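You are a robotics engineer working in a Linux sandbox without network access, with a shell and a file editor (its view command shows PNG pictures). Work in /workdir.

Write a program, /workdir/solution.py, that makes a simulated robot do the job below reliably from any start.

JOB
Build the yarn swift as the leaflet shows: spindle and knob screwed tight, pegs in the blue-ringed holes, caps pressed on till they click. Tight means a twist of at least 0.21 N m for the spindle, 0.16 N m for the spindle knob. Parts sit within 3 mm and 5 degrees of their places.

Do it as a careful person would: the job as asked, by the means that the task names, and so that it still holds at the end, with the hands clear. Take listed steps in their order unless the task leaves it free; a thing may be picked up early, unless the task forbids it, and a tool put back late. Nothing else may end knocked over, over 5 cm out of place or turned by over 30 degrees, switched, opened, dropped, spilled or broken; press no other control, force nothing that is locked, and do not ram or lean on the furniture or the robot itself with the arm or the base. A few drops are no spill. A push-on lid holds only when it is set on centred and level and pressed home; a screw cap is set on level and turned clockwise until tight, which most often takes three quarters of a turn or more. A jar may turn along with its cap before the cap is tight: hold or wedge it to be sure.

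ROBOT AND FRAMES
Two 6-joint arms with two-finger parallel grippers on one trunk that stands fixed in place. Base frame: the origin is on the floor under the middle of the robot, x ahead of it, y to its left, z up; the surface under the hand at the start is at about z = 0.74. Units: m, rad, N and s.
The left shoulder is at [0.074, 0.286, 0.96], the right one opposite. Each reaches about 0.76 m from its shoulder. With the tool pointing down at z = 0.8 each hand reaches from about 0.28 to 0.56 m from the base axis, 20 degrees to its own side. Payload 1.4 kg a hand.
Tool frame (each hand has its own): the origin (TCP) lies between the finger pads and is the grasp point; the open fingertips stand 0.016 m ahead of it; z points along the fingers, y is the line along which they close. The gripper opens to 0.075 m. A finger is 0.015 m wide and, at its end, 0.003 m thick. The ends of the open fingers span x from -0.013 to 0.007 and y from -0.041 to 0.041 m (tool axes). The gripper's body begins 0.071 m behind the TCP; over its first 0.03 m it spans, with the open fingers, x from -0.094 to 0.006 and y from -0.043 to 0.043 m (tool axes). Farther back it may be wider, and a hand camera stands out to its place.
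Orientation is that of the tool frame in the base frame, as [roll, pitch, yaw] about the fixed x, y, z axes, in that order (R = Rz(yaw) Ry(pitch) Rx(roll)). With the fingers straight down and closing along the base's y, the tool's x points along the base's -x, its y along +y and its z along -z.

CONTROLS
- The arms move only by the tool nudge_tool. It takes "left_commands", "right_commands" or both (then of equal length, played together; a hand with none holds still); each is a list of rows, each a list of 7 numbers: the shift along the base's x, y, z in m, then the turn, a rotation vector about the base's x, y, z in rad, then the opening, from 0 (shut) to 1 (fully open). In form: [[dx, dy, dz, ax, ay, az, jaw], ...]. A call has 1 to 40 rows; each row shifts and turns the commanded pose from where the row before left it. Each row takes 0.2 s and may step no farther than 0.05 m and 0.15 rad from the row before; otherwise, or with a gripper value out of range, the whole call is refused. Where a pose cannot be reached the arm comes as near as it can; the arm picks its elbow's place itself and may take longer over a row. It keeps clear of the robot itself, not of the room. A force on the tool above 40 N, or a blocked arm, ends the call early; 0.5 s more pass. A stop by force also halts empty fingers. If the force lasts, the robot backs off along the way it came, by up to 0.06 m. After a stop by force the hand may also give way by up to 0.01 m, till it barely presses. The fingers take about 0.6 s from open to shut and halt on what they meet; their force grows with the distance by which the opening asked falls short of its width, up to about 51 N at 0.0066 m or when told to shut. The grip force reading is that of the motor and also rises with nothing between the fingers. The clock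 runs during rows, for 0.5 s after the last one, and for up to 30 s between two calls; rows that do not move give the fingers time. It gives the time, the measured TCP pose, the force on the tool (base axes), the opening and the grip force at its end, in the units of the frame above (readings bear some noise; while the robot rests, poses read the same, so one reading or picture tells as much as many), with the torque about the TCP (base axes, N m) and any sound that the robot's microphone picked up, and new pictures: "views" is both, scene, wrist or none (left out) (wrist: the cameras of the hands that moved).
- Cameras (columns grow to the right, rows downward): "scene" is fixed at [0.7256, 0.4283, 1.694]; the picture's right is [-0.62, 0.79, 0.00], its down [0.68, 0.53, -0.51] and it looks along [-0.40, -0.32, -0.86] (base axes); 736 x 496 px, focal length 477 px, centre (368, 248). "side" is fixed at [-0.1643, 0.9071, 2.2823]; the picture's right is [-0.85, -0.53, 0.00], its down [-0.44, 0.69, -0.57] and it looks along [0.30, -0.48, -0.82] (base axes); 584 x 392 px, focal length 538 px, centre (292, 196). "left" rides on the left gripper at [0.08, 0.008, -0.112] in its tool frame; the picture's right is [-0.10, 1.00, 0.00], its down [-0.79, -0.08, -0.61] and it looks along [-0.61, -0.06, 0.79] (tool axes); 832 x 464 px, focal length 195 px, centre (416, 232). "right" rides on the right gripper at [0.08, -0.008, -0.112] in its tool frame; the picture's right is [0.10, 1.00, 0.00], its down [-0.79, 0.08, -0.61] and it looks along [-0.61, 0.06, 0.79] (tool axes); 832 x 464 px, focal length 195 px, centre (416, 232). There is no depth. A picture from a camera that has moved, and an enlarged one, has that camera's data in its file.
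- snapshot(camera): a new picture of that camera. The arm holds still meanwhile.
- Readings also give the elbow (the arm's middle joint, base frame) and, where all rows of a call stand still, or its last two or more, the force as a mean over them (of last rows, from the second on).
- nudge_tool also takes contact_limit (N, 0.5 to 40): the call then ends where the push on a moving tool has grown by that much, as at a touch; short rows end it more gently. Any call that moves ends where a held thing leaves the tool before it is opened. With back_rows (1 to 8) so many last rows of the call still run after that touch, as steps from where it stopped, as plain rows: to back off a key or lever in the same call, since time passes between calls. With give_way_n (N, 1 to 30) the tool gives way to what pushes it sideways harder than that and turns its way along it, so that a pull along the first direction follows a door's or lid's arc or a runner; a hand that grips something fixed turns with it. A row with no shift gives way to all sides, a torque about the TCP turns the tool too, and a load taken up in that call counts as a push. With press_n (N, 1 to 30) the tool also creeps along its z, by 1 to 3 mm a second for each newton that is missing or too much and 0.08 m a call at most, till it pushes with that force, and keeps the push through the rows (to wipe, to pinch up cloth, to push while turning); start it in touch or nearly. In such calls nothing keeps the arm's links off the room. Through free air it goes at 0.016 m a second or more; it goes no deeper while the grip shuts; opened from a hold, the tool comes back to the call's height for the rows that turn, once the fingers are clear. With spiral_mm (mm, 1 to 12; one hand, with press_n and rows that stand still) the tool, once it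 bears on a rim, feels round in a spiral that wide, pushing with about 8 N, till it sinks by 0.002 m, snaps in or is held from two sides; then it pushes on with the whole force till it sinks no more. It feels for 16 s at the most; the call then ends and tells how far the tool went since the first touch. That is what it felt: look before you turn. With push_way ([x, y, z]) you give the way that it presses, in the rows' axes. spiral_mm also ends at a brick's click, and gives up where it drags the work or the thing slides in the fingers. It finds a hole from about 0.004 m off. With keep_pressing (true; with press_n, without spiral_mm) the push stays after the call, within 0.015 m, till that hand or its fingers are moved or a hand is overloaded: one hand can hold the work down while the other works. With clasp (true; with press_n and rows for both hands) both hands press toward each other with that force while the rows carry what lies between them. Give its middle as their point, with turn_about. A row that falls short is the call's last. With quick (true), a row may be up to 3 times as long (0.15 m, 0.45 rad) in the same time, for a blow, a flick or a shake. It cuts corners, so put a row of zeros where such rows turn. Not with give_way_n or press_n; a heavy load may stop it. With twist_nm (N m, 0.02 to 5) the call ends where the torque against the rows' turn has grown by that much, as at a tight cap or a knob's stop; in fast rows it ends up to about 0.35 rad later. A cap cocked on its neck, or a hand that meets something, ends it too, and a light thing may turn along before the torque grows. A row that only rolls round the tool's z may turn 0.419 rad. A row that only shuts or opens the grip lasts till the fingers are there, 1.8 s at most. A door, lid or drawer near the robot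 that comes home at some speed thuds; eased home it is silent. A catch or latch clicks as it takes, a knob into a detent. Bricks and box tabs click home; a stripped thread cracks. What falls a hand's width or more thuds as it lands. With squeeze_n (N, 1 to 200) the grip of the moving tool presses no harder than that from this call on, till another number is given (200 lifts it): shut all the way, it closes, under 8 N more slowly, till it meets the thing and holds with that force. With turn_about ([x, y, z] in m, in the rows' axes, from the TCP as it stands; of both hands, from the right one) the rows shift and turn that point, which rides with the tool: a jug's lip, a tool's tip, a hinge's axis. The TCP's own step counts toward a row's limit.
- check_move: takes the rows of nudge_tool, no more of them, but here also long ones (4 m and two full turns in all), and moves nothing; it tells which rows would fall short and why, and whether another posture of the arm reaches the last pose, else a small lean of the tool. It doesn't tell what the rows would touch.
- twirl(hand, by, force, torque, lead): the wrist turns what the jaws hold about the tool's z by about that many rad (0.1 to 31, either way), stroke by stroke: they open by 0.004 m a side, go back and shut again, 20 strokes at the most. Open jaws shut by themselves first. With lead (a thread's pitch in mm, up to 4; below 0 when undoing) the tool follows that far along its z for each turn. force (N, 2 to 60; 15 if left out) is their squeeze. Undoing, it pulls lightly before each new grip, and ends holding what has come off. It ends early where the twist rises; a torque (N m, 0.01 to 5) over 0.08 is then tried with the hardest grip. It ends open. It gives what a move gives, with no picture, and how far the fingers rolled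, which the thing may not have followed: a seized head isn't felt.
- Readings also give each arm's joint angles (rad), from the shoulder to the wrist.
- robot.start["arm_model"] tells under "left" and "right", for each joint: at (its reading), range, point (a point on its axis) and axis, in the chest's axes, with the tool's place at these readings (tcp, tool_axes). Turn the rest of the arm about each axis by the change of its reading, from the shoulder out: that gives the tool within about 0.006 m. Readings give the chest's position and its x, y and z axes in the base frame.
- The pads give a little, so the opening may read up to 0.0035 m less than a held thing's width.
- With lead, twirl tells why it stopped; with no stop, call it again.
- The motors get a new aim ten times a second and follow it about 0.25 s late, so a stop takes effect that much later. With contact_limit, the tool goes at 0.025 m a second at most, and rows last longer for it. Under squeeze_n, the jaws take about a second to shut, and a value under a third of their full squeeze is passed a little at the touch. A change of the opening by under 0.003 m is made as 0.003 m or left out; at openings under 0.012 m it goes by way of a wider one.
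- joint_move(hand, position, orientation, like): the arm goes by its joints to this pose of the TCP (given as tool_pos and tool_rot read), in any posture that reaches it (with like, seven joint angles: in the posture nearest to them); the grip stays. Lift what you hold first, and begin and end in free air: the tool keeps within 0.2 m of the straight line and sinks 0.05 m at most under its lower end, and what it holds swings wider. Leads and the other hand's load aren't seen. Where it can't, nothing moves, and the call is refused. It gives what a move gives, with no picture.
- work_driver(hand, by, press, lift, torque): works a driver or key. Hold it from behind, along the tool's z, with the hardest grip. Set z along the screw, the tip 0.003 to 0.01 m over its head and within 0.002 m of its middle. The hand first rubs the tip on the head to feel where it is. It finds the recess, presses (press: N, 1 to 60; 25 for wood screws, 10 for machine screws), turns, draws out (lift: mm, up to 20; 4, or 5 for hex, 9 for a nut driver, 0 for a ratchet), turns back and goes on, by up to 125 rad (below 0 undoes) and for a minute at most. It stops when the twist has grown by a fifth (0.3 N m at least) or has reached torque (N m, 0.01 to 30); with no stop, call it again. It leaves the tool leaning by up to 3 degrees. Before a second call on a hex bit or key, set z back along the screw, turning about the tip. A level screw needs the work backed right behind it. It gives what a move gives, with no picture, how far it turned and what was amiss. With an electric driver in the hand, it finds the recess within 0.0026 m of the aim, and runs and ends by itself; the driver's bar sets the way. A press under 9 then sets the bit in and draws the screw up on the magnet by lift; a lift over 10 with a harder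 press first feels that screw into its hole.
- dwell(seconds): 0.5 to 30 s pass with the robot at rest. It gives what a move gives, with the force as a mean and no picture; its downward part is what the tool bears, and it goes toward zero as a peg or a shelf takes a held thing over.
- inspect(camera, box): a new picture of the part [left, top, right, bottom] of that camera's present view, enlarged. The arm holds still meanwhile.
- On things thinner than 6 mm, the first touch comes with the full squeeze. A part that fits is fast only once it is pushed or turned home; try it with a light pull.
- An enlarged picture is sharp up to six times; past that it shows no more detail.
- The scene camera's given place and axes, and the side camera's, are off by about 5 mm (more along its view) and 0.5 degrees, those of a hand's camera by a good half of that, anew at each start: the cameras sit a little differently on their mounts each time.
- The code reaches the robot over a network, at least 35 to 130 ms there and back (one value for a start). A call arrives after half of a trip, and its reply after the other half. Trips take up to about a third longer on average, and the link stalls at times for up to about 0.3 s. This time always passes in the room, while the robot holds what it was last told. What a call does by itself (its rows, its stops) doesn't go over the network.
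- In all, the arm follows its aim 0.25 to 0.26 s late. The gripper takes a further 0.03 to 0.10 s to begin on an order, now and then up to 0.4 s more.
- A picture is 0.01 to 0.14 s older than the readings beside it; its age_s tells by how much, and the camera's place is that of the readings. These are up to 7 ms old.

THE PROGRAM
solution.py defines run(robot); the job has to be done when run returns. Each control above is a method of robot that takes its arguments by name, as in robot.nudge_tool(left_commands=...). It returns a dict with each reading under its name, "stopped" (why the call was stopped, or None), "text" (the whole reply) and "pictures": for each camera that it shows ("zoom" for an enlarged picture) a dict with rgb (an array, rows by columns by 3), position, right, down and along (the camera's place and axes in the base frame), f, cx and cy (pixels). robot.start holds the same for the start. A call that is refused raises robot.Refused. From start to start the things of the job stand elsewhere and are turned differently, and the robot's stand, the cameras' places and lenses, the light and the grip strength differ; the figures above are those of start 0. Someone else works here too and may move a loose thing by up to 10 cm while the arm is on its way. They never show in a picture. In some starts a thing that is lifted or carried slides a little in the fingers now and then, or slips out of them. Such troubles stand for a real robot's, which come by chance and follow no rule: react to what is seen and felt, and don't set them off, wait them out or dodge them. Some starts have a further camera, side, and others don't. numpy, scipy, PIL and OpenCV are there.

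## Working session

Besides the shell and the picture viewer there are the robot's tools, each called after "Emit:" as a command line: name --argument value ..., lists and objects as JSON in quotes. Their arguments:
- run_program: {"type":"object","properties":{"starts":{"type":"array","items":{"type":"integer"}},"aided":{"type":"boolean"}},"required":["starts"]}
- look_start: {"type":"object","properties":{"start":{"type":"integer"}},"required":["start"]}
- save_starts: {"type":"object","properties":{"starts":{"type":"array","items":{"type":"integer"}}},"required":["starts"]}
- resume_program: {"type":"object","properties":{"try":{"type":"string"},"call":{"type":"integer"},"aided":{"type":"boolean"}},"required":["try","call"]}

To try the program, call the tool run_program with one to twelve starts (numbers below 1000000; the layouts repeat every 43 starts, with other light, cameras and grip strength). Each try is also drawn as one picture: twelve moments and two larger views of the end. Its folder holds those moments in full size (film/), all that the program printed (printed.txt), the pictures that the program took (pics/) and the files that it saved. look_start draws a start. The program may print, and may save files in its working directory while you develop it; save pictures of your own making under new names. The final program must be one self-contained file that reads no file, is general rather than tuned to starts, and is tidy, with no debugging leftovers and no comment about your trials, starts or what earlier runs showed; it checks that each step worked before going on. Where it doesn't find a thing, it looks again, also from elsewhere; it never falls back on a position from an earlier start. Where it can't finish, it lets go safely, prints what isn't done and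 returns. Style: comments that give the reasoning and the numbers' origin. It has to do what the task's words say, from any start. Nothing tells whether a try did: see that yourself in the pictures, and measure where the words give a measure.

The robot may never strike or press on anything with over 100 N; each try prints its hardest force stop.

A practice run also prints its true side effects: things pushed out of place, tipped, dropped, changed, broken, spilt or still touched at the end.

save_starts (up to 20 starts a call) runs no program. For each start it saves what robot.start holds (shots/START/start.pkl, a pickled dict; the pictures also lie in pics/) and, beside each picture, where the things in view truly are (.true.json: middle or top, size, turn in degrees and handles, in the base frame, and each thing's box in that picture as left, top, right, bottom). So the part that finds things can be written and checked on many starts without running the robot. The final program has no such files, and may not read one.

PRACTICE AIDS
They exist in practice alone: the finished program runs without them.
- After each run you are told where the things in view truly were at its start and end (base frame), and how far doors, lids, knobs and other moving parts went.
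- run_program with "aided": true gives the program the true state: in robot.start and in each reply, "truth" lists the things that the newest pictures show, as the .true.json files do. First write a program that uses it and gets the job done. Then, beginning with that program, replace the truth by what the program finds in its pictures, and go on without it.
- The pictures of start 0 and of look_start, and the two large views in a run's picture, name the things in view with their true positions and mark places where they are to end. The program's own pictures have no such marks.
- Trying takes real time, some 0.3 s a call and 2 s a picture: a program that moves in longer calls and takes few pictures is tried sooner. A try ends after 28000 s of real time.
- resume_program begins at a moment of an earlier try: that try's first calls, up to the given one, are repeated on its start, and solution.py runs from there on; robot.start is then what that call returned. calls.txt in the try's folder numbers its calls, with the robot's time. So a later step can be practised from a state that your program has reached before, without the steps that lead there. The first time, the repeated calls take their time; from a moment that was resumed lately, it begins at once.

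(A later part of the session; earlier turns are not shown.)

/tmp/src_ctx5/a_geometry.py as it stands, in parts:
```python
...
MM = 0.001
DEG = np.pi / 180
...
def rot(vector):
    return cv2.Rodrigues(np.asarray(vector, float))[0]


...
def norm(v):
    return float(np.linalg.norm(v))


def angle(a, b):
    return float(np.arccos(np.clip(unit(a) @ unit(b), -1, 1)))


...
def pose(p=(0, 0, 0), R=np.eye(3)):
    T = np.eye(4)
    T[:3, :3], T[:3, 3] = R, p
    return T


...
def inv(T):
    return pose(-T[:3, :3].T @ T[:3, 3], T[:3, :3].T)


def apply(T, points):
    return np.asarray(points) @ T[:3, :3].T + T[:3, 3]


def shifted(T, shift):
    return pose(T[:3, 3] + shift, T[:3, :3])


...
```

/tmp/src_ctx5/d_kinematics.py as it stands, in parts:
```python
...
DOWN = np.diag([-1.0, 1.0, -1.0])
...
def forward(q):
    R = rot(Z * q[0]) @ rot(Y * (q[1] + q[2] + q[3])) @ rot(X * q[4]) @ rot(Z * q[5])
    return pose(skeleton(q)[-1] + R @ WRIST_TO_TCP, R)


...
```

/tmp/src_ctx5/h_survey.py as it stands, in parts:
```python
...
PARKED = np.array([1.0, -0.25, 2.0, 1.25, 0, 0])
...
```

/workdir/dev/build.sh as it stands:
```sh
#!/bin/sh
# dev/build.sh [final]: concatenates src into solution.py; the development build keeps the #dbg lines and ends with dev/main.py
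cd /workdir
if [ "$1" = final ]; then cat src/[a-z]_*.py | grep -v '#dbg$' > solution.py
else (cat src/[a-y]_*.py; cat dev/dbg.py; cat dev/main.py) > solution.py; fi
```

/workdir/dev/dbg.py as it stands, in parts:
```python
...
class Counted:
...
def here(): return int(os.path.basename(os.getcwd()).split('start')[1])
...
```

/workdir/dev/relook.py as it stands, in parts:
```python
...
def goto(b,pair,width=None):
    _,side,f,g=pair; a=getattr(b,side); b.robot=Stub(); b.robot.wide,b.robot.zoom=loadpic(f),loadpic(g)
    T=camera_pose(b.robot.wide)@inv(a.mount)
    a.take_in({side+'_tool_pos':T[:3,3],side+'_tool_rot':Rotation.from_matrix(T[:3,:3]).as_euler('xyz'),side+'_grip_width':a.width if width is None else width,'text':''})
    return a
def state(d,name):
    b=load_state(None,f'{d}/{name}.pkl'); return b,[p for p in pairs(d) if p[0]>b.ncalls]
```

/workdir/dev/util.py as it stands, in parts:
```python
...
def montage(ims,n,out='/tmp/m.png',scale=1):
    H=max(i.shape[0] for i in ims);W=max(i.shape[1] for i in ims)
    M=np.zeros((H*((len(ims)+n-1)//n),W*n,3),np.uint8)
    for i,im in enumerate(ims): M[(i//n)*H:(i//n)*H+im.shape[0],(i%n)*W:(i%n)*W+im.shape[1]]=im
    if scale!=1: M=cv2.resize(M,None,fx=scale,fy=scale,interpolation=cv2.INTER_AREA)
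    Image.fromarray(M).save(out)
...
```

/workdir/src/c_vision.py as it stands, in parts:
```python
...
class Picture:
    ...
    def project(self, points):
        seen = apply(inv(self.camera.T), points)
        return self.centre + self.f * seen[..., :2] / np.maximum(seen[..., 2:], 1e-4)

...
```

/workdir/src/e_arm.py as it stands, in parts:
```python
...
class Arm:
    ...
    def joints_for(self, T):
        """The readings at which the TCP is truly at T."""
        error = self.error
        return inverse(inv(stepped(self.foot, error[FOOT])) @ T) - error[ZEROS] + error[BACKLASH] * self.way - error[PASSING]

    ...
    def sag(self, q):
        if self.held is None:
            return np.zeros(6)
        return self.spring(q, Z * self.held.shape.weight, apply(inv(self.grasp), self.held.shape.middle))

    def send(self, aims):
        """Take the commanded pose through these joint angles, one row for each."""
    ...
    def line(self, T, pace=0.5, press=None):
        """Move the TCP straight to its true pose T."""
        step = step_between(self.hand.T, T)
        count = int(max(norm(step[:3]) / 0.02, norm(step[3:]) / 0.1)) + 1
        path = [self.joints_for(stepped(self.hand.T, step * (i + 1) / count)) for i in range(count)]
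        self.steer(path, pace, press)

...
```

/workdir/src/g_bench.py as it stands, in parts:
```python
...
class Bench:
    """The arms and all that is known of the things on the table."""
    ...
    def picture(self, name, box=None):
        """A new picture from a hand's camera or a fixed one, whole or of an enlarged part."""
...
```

View /tmp/m.png

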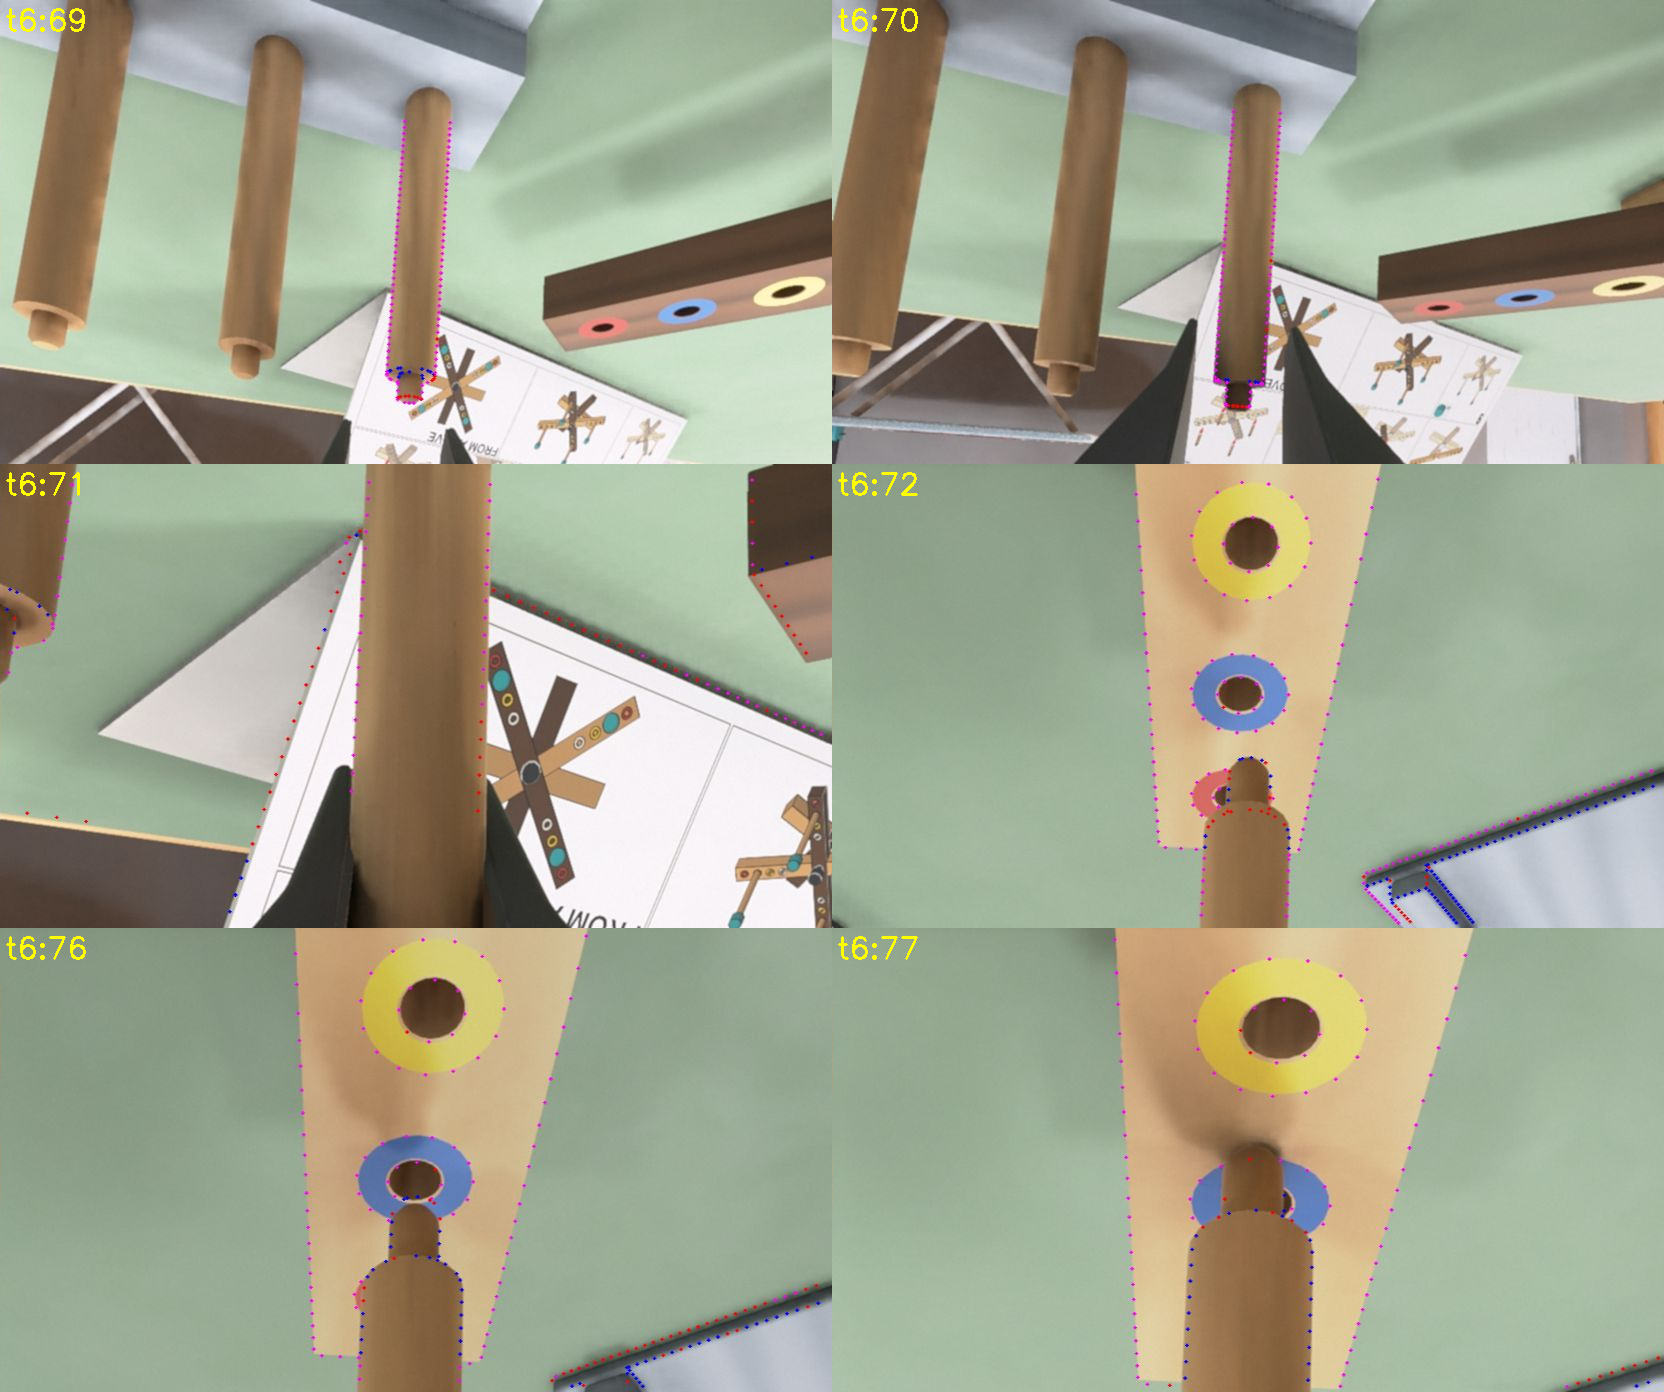

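```bash
cd /workdir && cat > /tmp/a.py <<'E'
exec(open('/workdir/dev/relook.py').read())
ims=[]
for d,call in (('runs/027_start8',570),('runs/027_start1',709),('runs/027_start7',1090),('runs/027_start7',1130),('runs/027_start6',560),('runs/027_start7',1293)):
    b,P=state(d,f'hover{call}'); a=goto(b,P[0]); pic=b.picture(a.side,[0,0,1,1]); peg=a.held
    c=pic.project(apply(peg.T,[0,0,0.009])); s=pic.f/norm(peg.p-pic.camera.p)*0.016
    print(d,P[0],'elev',90-angle(peg.axis,pic.camera.p-peg.p)/DEG,'dist',norm(peg.p-pic.camera.p),s)
    M=np.array([[260/s,0,260-c[0]*260/s],[0,260/s,260-c[1]*260/s]])
    ims.append(cv2.warpAffine(pic.rgb.clip(0,255).astype(np.uint8),M,(520,520),flags=cv2.INTER_CUBIC))
montage(ims,3)
E
OMP_NUM_THREADS=1 python /tmp/a.py; grep -h -m1 -A12 '"skein peg"' shots/8/pics/000_scene.true.json | head -30
```

```text
runs/027_start8 (571, 'right', 'runs/027_start8/pics/619_right.png', 'runs/027_start8/pics/620_zoom.png') elev 33.299065446489124 dist 0.16355001886801493 92.2433400155994
runs/027_start1 (710, 'right', 'runs/027_start1/pics/762_right.png', 'runs/027_start1/pics/763_zoom.png') elev 39.01164176935932 dist 0.17801132423996935 66.6923862888401
runs/027_start7 (1091, 'right', 'runs/027_start7/pics/1146_right.png', 'runs/027_start7/pics/1147_zoom.png') elev 57.15446878007365 dist 0.20660484872881596 87.89725948705266
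runs/027_start7 (1131, 'left', 'runs/027_start7/pics/1186_left.png', 'runs/027_start7/pics/1187_zoom.png') elev 53.593293264967784 dist 0.18550357222365554 92.71196125142248
runs/027_start6 (561, 'right', 'runs/027_start6/pics/608_right.png', 'runs/027_start6/pics/609_zoom.png') elev 38.5339699459983 dist 0.17771983569852445 72.1225064699203
runs/027_start7 (1294, 'right', 'runs/027_start7/pics/1353_right.png', 'runs/027_start7/pics/1354_zoom.png') elev 53.329375601736174 dist 0.1875129124482157 92.3328413704917
{"time_s": 0.0, "things": [{"name": "pale swift foot", "centre": [0.351, 0.142, 0.759], "size": [0.28, 0.04, 0.038], "yaw": 8.0, "tilt": 0, "foot_top_z": [0.74, 0.778], "box": [301, 249, 432, 335]}, {"name": "dark swift foot", "centre": [0.37, 0.475, 0.768], "size": [0.28, 0.04, 0.024], "yaw": 0.0, "tilt": 0, "foot_top_z": [0.756, 0.78], "box": [432, 181, 551, 255]}, {"name": "nylon bush", "centre": [0.211, -0.177, 0.754], "size": [0.044, 0.044, 0.012], "yaw": 162.0, "tilt": 0, "foot_top_z": [0.748, 0.76], "box": [156, 322, 184, 345]}, {"name": "pale swift arm", "centre": [0.425, 0.621, 0.759], "size": [0.4, 0.036, 0.02], "yaw": -154.0, "tilt": 3, "foot_top_z": [0.74, 0.778], "box": [459, 174, 650, 235]}, {"name": "dark swift arm", "centre": [0.37, 0.403, 0.766], "size": [0.4, 0.036, 0.02], "yaw": 0.0, "tilt": 0, "foot_top_z": [0.756, 0.776], "box": [390, 187, 554, 286]}, {"name": "skein peg", "centre": [0.44, -0.12, 0.808], "size": [0.016, 0.016, 0.117], "yaw": -90.0, "tilt": 0, "foot_top_z": [0.75, 0.867], "box": [264, 342, 281, 394]}, {"name": "skein peg", "centre": [0.44, -0.17, 0.808], "size": [0.016, 0.016, 0.117], "yaw": -90.0, "tilt": 0, "foot_top_z": [0.75, 0.867], "box": [235, 359, 254, 412]}, {"name": "skein peg", "centre": [0.44, -0.22, 0.808], "size":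 [0.016, 0.016, 0.117], "yaw": -90.0, "tilt": 0, "foot_top_z": [0.75, 0.867], "box": [205, 378, 226, 431]}, {"name": "skein peg", "centre": [0.44, -0.27, 0.808], "size": [0.016, 0.016, 0.117], "yaw": -90.0, "tilt": 0, "foot_top_z": [0.75, 0.867], "box": [172, 398, 196, 451]}, {"name": "spindle", "centre": [0.339, -0.277, 0.759], "size": [0.032, 0.032, 0.063], "yaw": -48.0, "tilt": 108, "foot_top_z": [0.73, 0.788], "box": [134, 386, 175, 424]}, {"name": "spindle knob", "centre": [0.221, -0.304, 0.755], "size": [0.036, 0.036, 0.022], "yaw": 31.0, "tilt": 50, "foot_top_z": [0.729, 0.782], "box": [89, 363, 111, 386]}, {"name": "peg cap", "centre": [0.37, -0.125, 0.758], "size": [0.03, 0.03, 0.02], "yaw": -90.0, "tilt": 0, "foot_top_z": [0.748, 0.768], "box": [244, 360, 258, 379]}, {"name": "peg cap", "centre": [0.481, -0.19, 0.754], "size": [0.03, 0.03, 0.02], "yaw": 80.0, "tilt": 20, "foot_top_z": [0.739, 0.77], "box": [244, 425, 265, 448]}, {"name": "peg cap", "centre": [0.362, -0.334, 0.75], "size": [0.03, 0.03, 0.02], "yaw": -48.0, "tilt": 0, "foot_top_z": [0.74, 0.76], "box": [114, 433, 137, 456]}, {"name": "peg cap", "centre": [0.324, -0.179, 0.758], "size": [0.03, 0.03, 0.02], "yaw": 163.0, "tilt": 0, "foot_top_z": [0.748, 0.768], "box": [194, 361, 214, 381]}, {"name": "bar rest", "centre": [0.37, 0.475, 0.748], "size": [0.2, 0.22, 0.016], "yaw": -90.0, "tilt": 0, "foot_top_z": [0.74, 0.756], "box": [416, 192, 558, 271]}]}
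```

View /tmp/m.png

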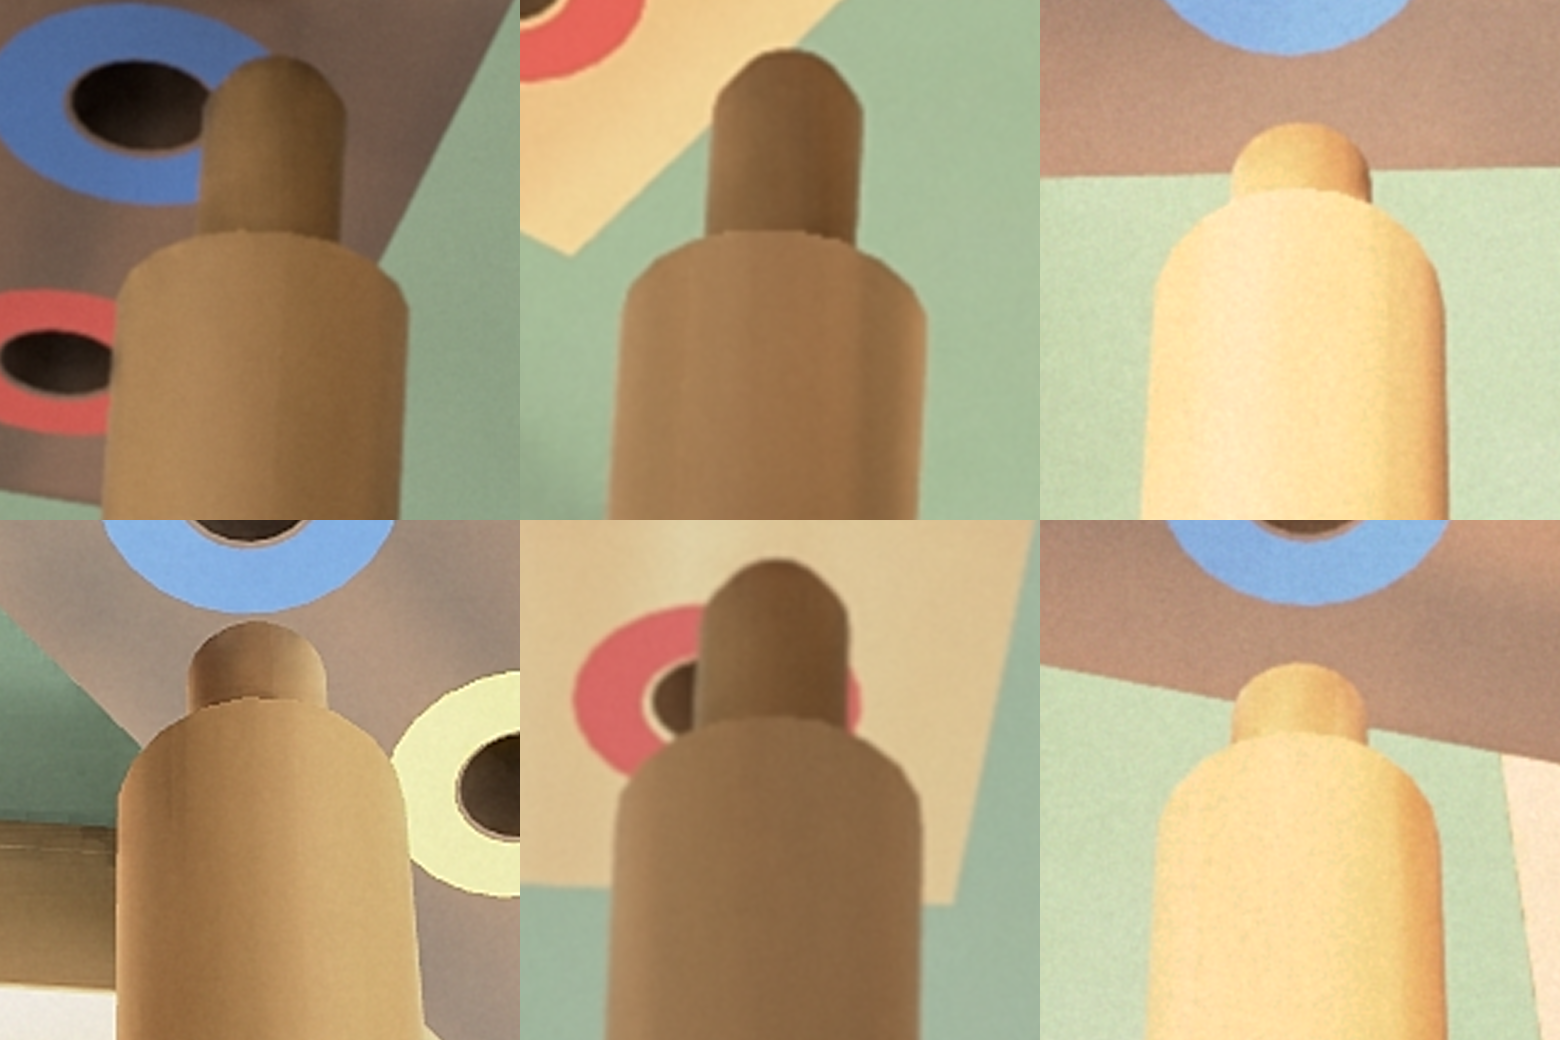

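```bash
cd /workdir && cat > dev/main.py <<'E'
def make(gain,centre,takeup,F2):
    def steer(self,path,pace=1.0,press=None):
        aims,last=[],self.q
        F=np.array([0.19,F2[0]+F2[1]*norm(forward(self.q)[:2,3]),0.3,0.25,0.33,0.29])*DEG
        lag=np.clip(self.aim-self.q-self.sag(self.q),-F,F)
        for q in path:
            share=np.clip((q-last)/(0.1*DEG),-1,1)
            lag=np.round(share)*F if centre else lag+np.abs(share)*(np.sign(share)*F-lag)
            if takeup and not aims: aims.append(last+self.sag(last)+lag)
            aims.append(q+self.sag(q)+lag); last=q
        self.run(aims,pace)
        amiss=self.q-last
        self.aim=self.aim+(0.8 if norm((forward(self.q)-forward(last))[:3,3])>0.006 else gain)*amiss
    return steer
def run(robot):
    b=Bench(Counted(robot)); a=b.right; log=[]; rng=np.random.default_rng(here())
    b.left.run([PARKED],1.0)
    V={'old':Arm.steer,'g.2':make(0.2,False,False,(0.35,0.8)),'g.2c':make(0.2,True,False,(0.35,0.8)),'g.2ct':make(0.2,True,True,(0.35,0.8))}
    for pi,(reach,lean) in enumerate(((0.36,15),(0.58,42))):
        T=a.foot@pose(R=rot(Z*0.35))@pose([reach,0,-0.02],rot(-Y*lean*DEG)@DOWN)
        tip=inv(T)@pose(T[:3,3]-Z*0.065)
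        Arm.steer=V['g.2']; a.steer([a.joints_for(shifted(T,Z*0.02))]); 
        z=[]
        for i in range(6): a.send([a.aim]); z.append(a.q/DEG)
        print('zero rows\n',np.array(z)-z[0])
        for name,f in V.items():
            Arm.steer=f; E=[]
            for i in range(12):
                G=shifted(T,rng.normal(0,0.001,3)); e=[]
                for h,r in ((0.015,0.002),(0.003,0),(0.003,0),(-0.003,0)):
                    W=shifted(G,Z*h+rng.normal(0,r,3)); a.line(W,0.3); e.append((a.hand.T@tip-W@tip)[:3,3]@rot(Z*0.35)/MM)
                    log.append((name,pi,h,a.aim.copy(),a.q.copy(),a.joints_for(W)))
                E.append(e)
            E=np.array(E)[1:]; print(pi,name.ljust(6),'mean',*E.mean(0).round(1),'rms',*np.sqrt((E**2).mean(0)).round(1))
    pickle.dump(log,open('log.pkl','wb'))
E
sh dev/build.sh; (sleep 100; top -b -n 3 -d 20 | grep -A12 "^top" > /tmp/top.txt) > /dev/null 2>&1 &
```

```text
(no output)
```

Emit:
run_program --starts '[8,1,6,7]' --aided true

```text
start 8: the program ran to its end; ended at 380 s after 399 calls; force stops 0; side effects: none; picture: runs/029_start8/film.png
truly, at the start (base frame, m): pale swift foot middle [0.351, 0.142, 0.759], turned 8.0 degrees; dark swift foot middle [0.37, 0.475, 0.768], turned 0.0 degrees; nylon bush middle [0.211, -0.177, 0.754], turned 162.0 degrees; pale swift arm middle [0.425, 0.621, 0.759], turned -154.0 degrees; dark swift arm middle [0.37, 0.403, 0.766], turned 0.0 degrees; skein peg middle [0.44, -0.12, 0.808], turned -90.0 degrees; skein peg middle [0.44, -0.17, 0.808], turned -90.0 degrees; skein peg middle [0.44, -0.22, 0.808], turned -90.0 degrees; skein peg middle [0.44, -0.27, 0.808], turned -90.0 degrees; spindle middle [0.339, -0.277, 0.759], turned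 -48.0 degrees; spindle knob middle [0.221, -0.304, 0.755], turned 31.0 degrees; peg cap middle [0.37, -0.125, 0.758], turned -90.0 degrees; peg cap middle [0.481, -0.19, 0.754], turned 80.0 degrees; peg cap middle [0.362, -0.334, 0.75], turned -48.0 degrees; peg cap middle [0.324, -0.179, 0.758], turned 163.0 degrees; bar rest middle [0.37, 0.475, 0.748], turned -90.0 degrees
truly, at the end (base frame, m): pale swift foot middle [0.351, 0.142, 0.759], turned 8.0 degrees; dark swift foot middle [0.37, 0.475, 0.768], turned 0.0 degrees; nylon bush middle [0.211, -0.177, 0.754], turned 162.0 degrees; pale swift arm middle [0.425, 0.621, 0.759], turned -154.0 degrees; dark swift arm middle [0.37, 0.403, 0.766], turned 0.0 degrees; skein peg middle [0.44, -0.12, 0.808], turned -90.0 degrees; skein peg middle [0.44, -0.17, 0.808], turned -90.0 degrees; skein peg middle [0.44, -0.22, 0.808], turned -90.0 degrees; skein peg middle [0.44, -0.27, 0.808], turned -90.0 degrees; spindle middle [0.339, -0.277, 0.759], turned -48.0 degrees; spindle knob middle [0.221, -0.304, 0.755], turned 31.0 degrees; peg cap middle [0.37, -0.125, 0.758], turned -90.0 degrees; peg cap middle [0.481, -0.19, 0.754], turned 80.0 degrees; peg cap middle [0.362, -0.334, 0.75], turned -48.0 degrees; peg cap middle [0.324, -0.179, 0.758], turned 163.0 degrees; yarn swift leaflet middle [0.704, 0.031, 0.873], turned -96.0 degrees
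zero rows
 [[ 0.    0.    0.    0.    0.    0.  ]
 [ 0.    0.    0.    0.    0.    0.  ]
 [-0.01  0.02 -0.03  0.01 -0.   -0.01]
 [-0.01  0.02 -0.03  0.01 -0.   -0.01]
 [-0.01  0.02 -0.03  0.01 -0.   -0.01]
 [ 0.01 -0.08  0.11 -0.14  0.    0.01]]
0 old    mean [-2.   0.4 -1.4] [ 0.8 -0.1  0.9] [ 0.2 -0.2  0.2] [1.2 0.  0.6] rms [2.  0.8 2.4] [1.6 0.9 1.7] [1.4 0.7 0.8] [1.7 0.6 1.4]
0 g.2    mean [-1.1  0.2 -1.2] [ 0.5 -0.   1. ] [-0.   0.3 -0.4] [ 0.4 -0.5  0.5] rms [1.2 0.6 1.6] [0.8 0.6 1.6] [0.7 0.6 1. ] [1.1 0.7 1. ]
0 g.2c   mean [-0.8  0.1 -0.9] [0.5 0.  0.7] [-0.4 -0.1 -0.4] [ 0.5 -0.2  0.9] rms [1.1 0.6 1.4] [0.9 1.  1.2] [1.3 0.7 1. ] [0.8 0.7 1.3]
0 g.2ct  mean [-1.2 -0.  -0.9] [0.7 0.2 0.7] [ 0.1 -0.1 -0.2] [0.2 0.2 0.2] rms [1.4 1.2 1.3] [1.  0.8 1.2] [0.8 0.8 0.8] [0.8 0.6 1. ]
zero rows
 [[ 0.    0.    0.    0.    0.    0.  ]
 [-0.    0.03 -0.05  0.02 -0.   -0.  ]
 [-0.    0.03 -0.05  0.02 -0.   -0.  ]
 [-0.    0.03 -0.05  0.02 -0.   -0.  ]
 [-0.01  0.06 -0.1   0.04 -0.01 -0.01]
 [-0.01  0.06 -0.1   0.04 -0.01 -0.01]]
AMISS (-1.7 -1.5 -11.5 | -0.3 1.2 -0.1)
1 old    mean [ 0.1  0.1 -0.1] [0.3 0.3 0.3] [ 0.  -0.4  0.2] [-0.3  0.1 -0.7] rms [1.3 1.1 4.8] [0.9 0.7 2.8] [0.8 0.8 1.6] [1.6 0.8 2.6]
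1 g.2    mean [ 0.4 -0.4  0.1] [0.  0.4 0.3] [-0.2  0.2 -0.5] [0.3 0.1 0.1] rms [0.9 0.8 2.4] [1.6 0.8 2.1] [0.9 0.5 2. ] [1.4 0.7 2.2]
1 g.2c   mean [-0.2  0.2 -0.3] [0.2 0.1 0.4] [-0.3 -0.1 -0.5] [-0.  -0.2 -0.1] rms [1.2 1.  2.3] [1.4 1.3 2.3] [1.1 0.6 1.7] [1.1 1.1 2.6]
1 g.2ct  mean [-0.4 -0.2 -1.7] [-0.1 -0.   1.1] [0.3 0.2 0.3] [-0.   0.2  0.2] rms [1.4 1.  2.9] [1.7 1.3 2.8] [0.7 0.7 1. ] [1.1 0.7 2. ]

start 1: the program ran to its end; ended at 414 s after 399 calls; force stops 0; side effects: none; picture: runs/029_start1/film.png
truly, at the start (base frame, m): pale swift foot middle [0.515, 0.04, 0.759], turned -90.0 degrees; dark swift foot middle [0.52, 0.375, 0.768], turned 0.0 degrees; nylon bush middle [0.372, -0.186, 0.752], turned 0.0 degrees; pale swift arm middle [0.52, 0.447, 0.766], turned 0.0 degrees; dark swift arm middle [0.52, 0.303, 0.766], turned 0.0 degrees; skein peg middle [0.59, -0.22, 0.808], turned -90.0 degrees; skein peg middle [0.59, -0.27, 0.808], turned -90.0 degrees; skein peg middle [0.59, -0.32, 0.808], turned -90.0 degrees; skein peg middle [0.59, -0.37, 0.808], turned -90.0 degrees; spindle middle [0.444, -0.422, 0.752], turned 100.0 degrees; spindle knob middle [0.375, -0.443, 0.751], turned -171.0 degrees; peg cap middle [0.465, -0.278, 0.758], turned 30.0 degrees; peg cap middle [0.538, -0.284, 0.758], turned -61.0 degrees; peg cap middle [0.543, -0.406, 0.755], turned 133.0 degrees; peg cap middle [0.397, -0.271, 0.758], turned -2.0 degrees; peg rack middle [0.48, -0.295, 0.752], turned -90.0 degrees
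truly, at the end (base frame, m): pale swift foot middle [0.515, 0.04, 0.759], turned -90.0 degrees; dark swift foot middle [0.52, 0.375, 0.768], turned 0.0 degrees; nylon bush middle [0.372, -0.186, 0.752], turned 0.0 degrees; pale swift arm middle [0.52, 0.447, 0.766], turned 0.0 degrees; dark swift arm middle [0.52, 0.303, 0.766], turned 0.0 degrees; skein peg middle [0.59, -0.22, 0.808], turned -90.0 degrees; skein peg middle [0.59, -0.27, 0.808], turned -90.0 degrees; skein peg middle [0.59, -0.32, 0.808], turned -90.0 degrees; skein peg middle [0.59, -0.37, 0.808], turned -90.0 degrees; spindle middle [0.444, -0.422, 0.752], turned 100.0 degrees; spindle knob middle [0.375, -0.443, 0.751], turned -171.0 degrees; peg cap middle [0.465, -0.278, 0.758], turned 30.0 degrees; peg cap middle [0.538, -0.284, 0.758], turned -61.0 degrees; peg cap middle [0.543, -0.406, 0.755], turned 133.0 degrees; peg cap middle [0.397, -0.271, 0.758], turned -2.0 degrees; yarn swift leaflet middle [0.838, -0.018, 0.873], turned -109.0 degrees
zero rows
 [[ 0.    0.    0.    0.    0.    0.  ]
 [ 0.   -0.   -0.02  0.02  0.    0.  ]
 [ 0.   -0.   -0.02  0.02  0.    0.  ]
 [-0.01  0.02 -0.05  0.03 -0.   -0.01]
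 [ 0.   -0.   -0.06  0.07  0.    0.  ]
 [-0.01  0.02 -0.11  0.1  -0.   -0.01]]
0 old    mean [-0.4 -0.5 -0.5] [0.3 0.3 0.3] [-0.5 -0.1 -0.6] [0.6 0.2 0.6] rms [1.1 1.  1.2] [0.8 0.9 1.3] [1.  0.6 1. ] [0.7 0.8 0.9]
0 g.2    mean [-0.5 -0.1 -0.8] [ 0.2 -0.   0.5] [-0.  -0.3 -0.2] [0.2 0.3 0.4] rms [0.9 0.8 1. ] [1.1 0.5 1.4] [0.5 0.5 0.7] [0.7 0.6 0.8]
0 g.2c   mean [-0.5 -0.  -0.8] [ 0.5 -0.2  0.9] [-0.3  0.  -0.3] [ 0.1 -0.  -0.3] rms [0.9 0.3 1.1] [0.9 0.8 1.4] [0.7 0.8 0.7] [0.8 0.8 1.2]
0 g.2ct  mean [-0.6 -0.2 -0.6] [0.4 0.2 0.9] [ 0.1 -0.2  0.1] [ 0.3  0.2 -0. ] rms [1.  0.7 0.9] [0.9 0.6 1.3] [1.  0.8 0.9] [0.6 0.5 1. ]
zero rows
 [[ 0.    0.    0.    0.    0.    0.  ]
 [ 0.    0.    0.    0.    0.    0.  ]
 [-0.    0.03 -0.05  0.02 -0.   -0.  ]
 [-0.   -0.1   0.21 -0.22 -0.   -0.  ]
 [-0.01 -0.07  0.16 -0.2  -0.   -0.01]
 [-0.01 -0.07  0.16 -0.2  -0.   -0.01]]
1 old    mean [ 0.2  0.  -0.7] [-0.3 -0.3 -0.2] [-0.5 -0.1 -0.7] [ 0.3 -0.1  1.4] rms [0.6 1.  1.6] [1.1 0.8 2.9] [0.8 0.8 2.4] [1.  0.6 2.4]
1 g.2    mean [-0.4 -0.  -1.7] [0.3 0.2 0.4] [-0.2 -0.2 -0.7] [0.3 0.2 1. ] rms [0.9 0.8 2.2] [1.  0.9 2. ] [1.  0.6 1.5] [0.6 1.  1.7]
1 g.2c   mean [-0.  -0.3 -0.5] [0.3 0.3 0.9] [-0.6 -0.5 -1.6] [0.3 0.2 1.3] rms [0.8 0.9 1.1] [0.6 1.1 1.6] [0.9 1.2 1.9] [0.9 1.1 2.4]
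1 g.2ct  mean [ 0.2 -0.1 -1.1] [-0.3 -0.1 -0.3] [0.3 0.2 1.1] [0.4 0.1 0.8] rms [0.7 0.7 1.9] [0.9 0.5 2.5] [1.1 0.9 2.3] [0.9 0.8 1.6]

start 6: the program ran to its end; ended at 392 s after 399 calls; force stops 0; side effects: none; picture: runs/029_start6/film.png
truly, at the start (base frame, m): pale swift foot middle [0.415, 0.04, 0.759], turned -90.0 degrees; dark swift foot middle [0.42, 0.375, 0.768], turned 0.0 degrees; nylon bush middle [0.246, -0.267, 0.754], turned -72.0 degrees; pale swift arm middle [0.452, 0.504, 0.757], turned 4.0 degrees; dark swift arm middle [0.42, 0.303, 0.766], turned 0.0 degrees; skein peg middle [0.49, -0.22, 0.808], turned -90.0 degrees; skein peg middle [0.49, -0.27, 0.808], turned -90.0 degrees; skein peg middle [0.49, -0.32, 0.808], turned -90.0 degrees; skein peg middle [0.49, -0.37, 0.808], turned -90.0 degrees; spindle middle [0.295, -0.386, 0.76], turned 19.0 degrees; spindle knob middle [0.373, -0.426, 0.751], turned 64.0 degrees; peg cap middle [0.42, -0.225, 0.758], turned -90.0 degrees; peg cap middle [0.42, -0.29, 0.758], turned -90.0 degrees; peg cap middle [0.521, -0.419, 0.75], turned -116.0 degrees; peg cap middle [0.342, -0.288, 0.758], turned -88.0 degrees; bar rest middle [0.42, 0.375, 0.748], turned -90.0 degrees
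truly, at the end (base frame, m): pale swift foot middle [0.415, 0.04, 0.759], turned -90.0 degrees; dark swift foot middle [0.42, 0.375, 0.768], turned 0.0 degrees; nylon bush middle [0.246, -0.267, 0.754], turned -72.0 degrees; pale swift arm middle [0.452, 0.504, 0.757], turned 4.0 degrees; dark swift arm middle [0.42, 0.303, 0.766], turned 0.0 degrees; skein peg middle [0.49, -0.22, 0.808], turned -90.0 degrees; skein peg middle [0.49, -0.27, 0.808], turned -90.0 degrees; skein peg middle [0.49, -0.32, 0.808], turned -90.0 degrees; skein peg middle [0.49, -0.37, 0.808], turned -90.0 degrees; spindle middle [0.295, -0.386, 0.76], turned 19.0 degrees; spindle knob middle [0.373, -0.426, 0.751], turned 64.0 degrees; peg cap middle [0.42, -0.225, 0.758], turned -90.0 degrees; peg cap middle [0.42, -0.29, 0.758], turned -90.0 degrees; peg cap middle [0.521, -0.419, 0.75], turned -116.0 degrees; peg cap middle [0.342, -0.288, 0.758], turned -88.0 degrees; yarn swift leaflet middle [0.799, -0.024, 0.873], turned -109.0 degrees
zero rows
 [[ 0.    0.    0.    0.    0.    0.  ]
 [ 0.    0.    0.    0.    0.    0.  ]
 [ 0.    0.    0.    0.    0.    0.  ]
 [ 0.    0.    0.02 -0.02  0.    0.  ]
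 [ 0.    0.    0.02 -0.02  0.    0.  ]
 [ 0.    0.    0.02 -0.02  0.    0.  ]]
0 old    mean [ 0.3  0.1 -0.3] [-0.  -0.2 -0.1] [-0.3  0.2  0. ] [-0.1  0.1  0.2] rms [0.8 0.6 1.4] [1.1 1.  1.1] [0.9 0.6 0.9] [0.8 0.5 0.9]
0 g.2    mean [-0.4  0.1 -0.8] [-0.1 -0.2  0.4] [-0.2 -0.1 -0.2] [ 0.4 -0.1  0.2] rms [1.  0.5 1.2] [0.7 0.8 0.8] [0.8 0.8 0.8] [1.  0.5 1.2]
0 g.2c   mean [-0.5  0.3 -0.6] [0.7 0.1 1.2] [-0.1  0.1  0.1] [ 0.2 -0.4 -0. ] rms [0.8 1.  1.6] [1.1 0.8 1.5] [0.8 0.9 1.2] [0.6 0.8 1.2]
0 g.2ct  mean [-0.1  0.  -0.5] [-0.3  0.1  0.4] [ 0.2 -0.2  0.3] [-0.1  0.  -0.5] rms [0.7 0.5 1.1] [0.8 0.5 1.1] [0.8 0.8 0.9] [0.9 0.4 0.9]
zero rows
 [[ 0.    0.    0.    0.    0.    0.  ]
 [-0.01 -0.01 -0.01  0.02 -0.01 -0.01]
 [-0.01 -0.01 -0.01  0.02 -0.01 -0.01]
 [-0.01  0.02 -0.06  0.04 -0.01 -0.01]
 [-0.01  0.02 -0.06  0.04 -0.01 -0.01]
 [-0.02  0.05 -0.11  0.06 -0.01 -0.01]]
1 old    mean [-0.1 -0.5 -2.2] [-0.1  0.1  0.9] [-0.3  0.2 -0.1] [0.6 0.  1.3] rms [1.4 0.9 4.1] [1.2 0.8 3.1] [0.8 0.8 2.9] [1.2 1.  2.4]
1 g.2    mean [ 0.3  0.  -0.8] [ 0.1 -0.   1. ] [-0.8 -0.1 -0.8] [-0.1 -0.1  1. ] rms [0.8 0.7 1.4] [0.7 0.5 1.4] [1.2 0.6 1.5] [0.8 0.5 1.3]
1 g.2c   mean [-0.5  0.  -3.1] [0.9 0.1 2.7] [-0.1  0.  -0.2] [-0.2  0.2  0.8] rms [1.1 1.  4.2] [1.3 0.7 3.8] [1.2 1.  1.6] [1.1 0.5 1.7]
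1 g.2ct  mean [ 0.2 -0.2 -1.3] [-0.5  0.2  0.3] [-0.3 -0.2 -0.4] [ 0.5 -0.1  1.2] rms [0.9 0.6 1.8] [1.  0.9 1.3] [0.9 0.7 1.3] [1.1 0.9 1.6]

start 7: the program ran to its end; ended at 423 s after 399 calls; force stops 0; side effects: none; picture: runs/029_start7/film.png
truly, at the start (base frame, m): pale swift foot middle [0.485, 0.032, 0.759], turned 178.0 degrees; dark swift foot middle [0.47, 0.375, 0.768], turned 0.0 degrees; nylon bush middle [0.291, -0.243, 0.754], turned 155.0 degrees; pale swift arm middle [0.47, 0.447, 0.766], turned 0.0 degrees; dark swift arm middle [0.47, 0.303, 0.766], turned 0.0 degrees; skein peg middle [0.54, -0.22, 0.808], turned -90.0 degrees; skein peg middle [0.54, -0.27, 0.808], turned -90.0 degrees; skein peg middle [0.54, -0.32, 0.808], turned -90.0 degrees; skein peg middle [0.54, -0.37, 0.808], turned -90.0 degrees; spindle middle [0.42, -0.313, 0.76], turned -5.0 degrees; spindle knob middle [0.349, -0.416, 0.758], turned 4.0 degrees; peg cap middle [0.47, -0.225, 0.758], turned -90.0 degrees; peg cap middle [0.49, -0.29, 0.758], turned 176.0 degrees; peg cap middle [0.582, -0.355, 0.754], turned 8.0 degrees; peg cap middle [0.405, -0.265, 0.758], turned -90.0 degrees; bar rest middle [0.47, 0.375, 0.748], turned -90.0 degrees
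truly, at the end (base frame, m): pale swift foot middle [0.485, 0.032, 0.759], turned 178.0 degrees; dark swift foot middle [0.47, 0.375, 0.768], turned 0.0 degrees; nylon bush middle [0.291, -0.243, 0.754], turned 155.0 degrees; pale swift arm middle [0.47, 0.447, 0.766], turned 0.0 degrees; dark swift arm middle [0.47, 0.303, 0.766], turned 0.0 degrees; skein peg middle [0.54, -0.22, 0.808], turned -90.0 degrees; skein peg middle [0.54, -0.27, 0.808], turned -90.0 degrees; skein peg middle [0.54, -0.32, 0.808], turned -90.0 degrees; skein peg middle [0.54, -0.37, 0.808], turned -90.0 degrees; spindle middle [0.42, -0.313, 0.76], turned -5.0 degrees; spindle knob middle [0.349, -0.416, 0.758], turned 4.0 degrees; peg cap middle [0.47, -0.225, 0.758], turned -90.0 degrees; peg cap middle [0.49, -0.29, 0.758], turned 176.0 degrees; peg cap middle [0.582, -0.355, 0.754], turned 8.0 degrees; peg cap middle [0.405, -0.265, 0.758], turned -90.0 degrees; yarn swift leaflet middle [0.817, 0.025, 0.873], turned -86.0 degrees
zero rows
 [[ 0.    0.    0.    0.    0.    0.  ]
 [ 0.    0.    0.02 -0.02  0.    0.  ]
 [ 0.    0.    0.02 -0.02  0.    0.  ]
 [ 0.    0.    0.02 -0.02  0.    0.  ]
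 [ 0.    0.    0.02 -0.02  0.    0.  ]
 [ 0.    0.    0.04 -0.04  0.    0.  ]]
0 old    mean [-1.4 -0.  -1.4] [ 0.7 -0.2  0.9] [-0.4 -0.2 -0.1] [ 1.2 -0.1  0.9] rms [1.8 0.9 1.8] [1.  0.7 1.3] [1.4 0.6 0.5] [1.6 0.5 1.4]
0 g.2    mean [-0.8 -0.2 -0.2] [ 0.6 -0.   0.6] [-0.5  0.  -0.4] [ 0.7 -0.1  0.4] rms [1.5 0.8 1.7] [1.1 0.6 1.5] [1.4 0.6 1.2] [1.3 0.5 1.8]
0 g.2c   mean [-0.7 -0.  -0.4] [ 0.5 -0.   0.3] [-0.7 -0.1 -0.9] [0.7 0.2 0.6] rms [0.9 0.8 0.9] [1.  0.7 0.8] [1.5 0.4 1.1] [1.  0.7 0.9]
0 g.2ct  mean [-0.9  0.  -0.8] [ 0.6 -0.1  0.7] [-0.3  0.2 -0.3] [0.5 0.1 0.8] rms [1.  0.8 1.8] [0.9 1.  1.2] [1.4 0.5 1.4] [0.8 0.7 1.3]
zero rows
 [[ 0.    0.    0.    0.    0.    0.  ]
 [-0.    0.03 -0.05  0.02 -0.   -0.  ]
 [-0.    0.03 -0.05  0.02 -0.   -0.  ]
 [-0.01  0.06 -0.12  0.06 -0.01 -0.01]
 [-0.01  0.06 -0.12  0.06 -0.01 -0.01]
 [-0.02  0.12 -0.22  0.1  -0.01 -0.01]]
AMISS (2.2 0.7 8.2 | 0.3 -0.8 0.0)
1 old    mean [-0.1 -0.2 -0.2] [ 0.2 -0.1 -0.1] [-0.5 -0.2 -1.1] [ 0.5 -0.   1.4] rms [1.8 0.9 4.3] [1.1 0.7 3. ] [1.  0.7 2.6] [1.5 0.7 3.2]
1 g.2    mean [-0.2 -0.3 -0.3] [-0.  -0.1  0.6] [0.3 0.1 0.3] [0.6 0.2 1. ] rms [1.2 0.9 3. ] [0.9 0.7 3. ] [1.3 0.7 2.1] [1.1 0.6 2. ]
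1 g.2c   mean [-0.4 -0.  -1.7] [ 0.1  0.  -0.2] [-0.7  0.2 -0.3] [ 1.  -0.1  1.5] rms [1.  1.3 2.4] [1.  0.8 1.8] [1.2 0.9 1.7] [1.4 0.8 2.7]
1 g.2ct  mean [-0.4 -0.1 -2.3] [-0.   0.2  1.2] [0.3 0.3 0.1] [0.4 0.2 1. ] rms [1.1 0.8 2.9] [1.4 0.9 2.4] [1.4 1.  1.5] [1.2 1.1 2.3]
```

```bash
cat /tmp/top.txt | tail -14
```

```text
--
top - 16:08:29 up  8:24,  0 users,  load average: 0.01, 0.03, 0.06
Tasks: 95 total, 1 running, 94 sleep, 0 d-sleep, 0 stopped, 0 zombie
%Cpu(s):  1.9 us,  0.9 sy,  0.0 ni, 95.0 id,  0.0 wa,  0.0 hi,  0.1 si,  2.2 st 
MiB Mem :   3984.7 total,   3322.2 free,    575.0 used,    325.0 buff/cache     
MiB Swap:      0.0 total,      0.0 free,      0.0 used.   3409.7 avail Mem 

  PID USER      PR  NI    VIRT    RES    SHR S  %CPU  %MEM     TIME+ COMMAND
    1 root      10 -10   70768  17076   9888 S   0.7   0.4   1:53.15 process_a+
 6754 agent     20   0  403800  93648  48256 S   0.6   2.3   0:00.82 python3.13
 6770 agent     20   0  403800  93664  48268 S   0.6   2.3   0:00.79 python3.13
 6766 agent     20   0  403800  93928  48536 S   0.6   2.3   0:00.76 python3.13
 6774 agent     20   0  403800  93776  48396 S   0.5   2.3   0:00.73 python3.13
  439 root      20   0   35916  19732   5548 S   0.5   0.5   2:16.17 python3.13
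```

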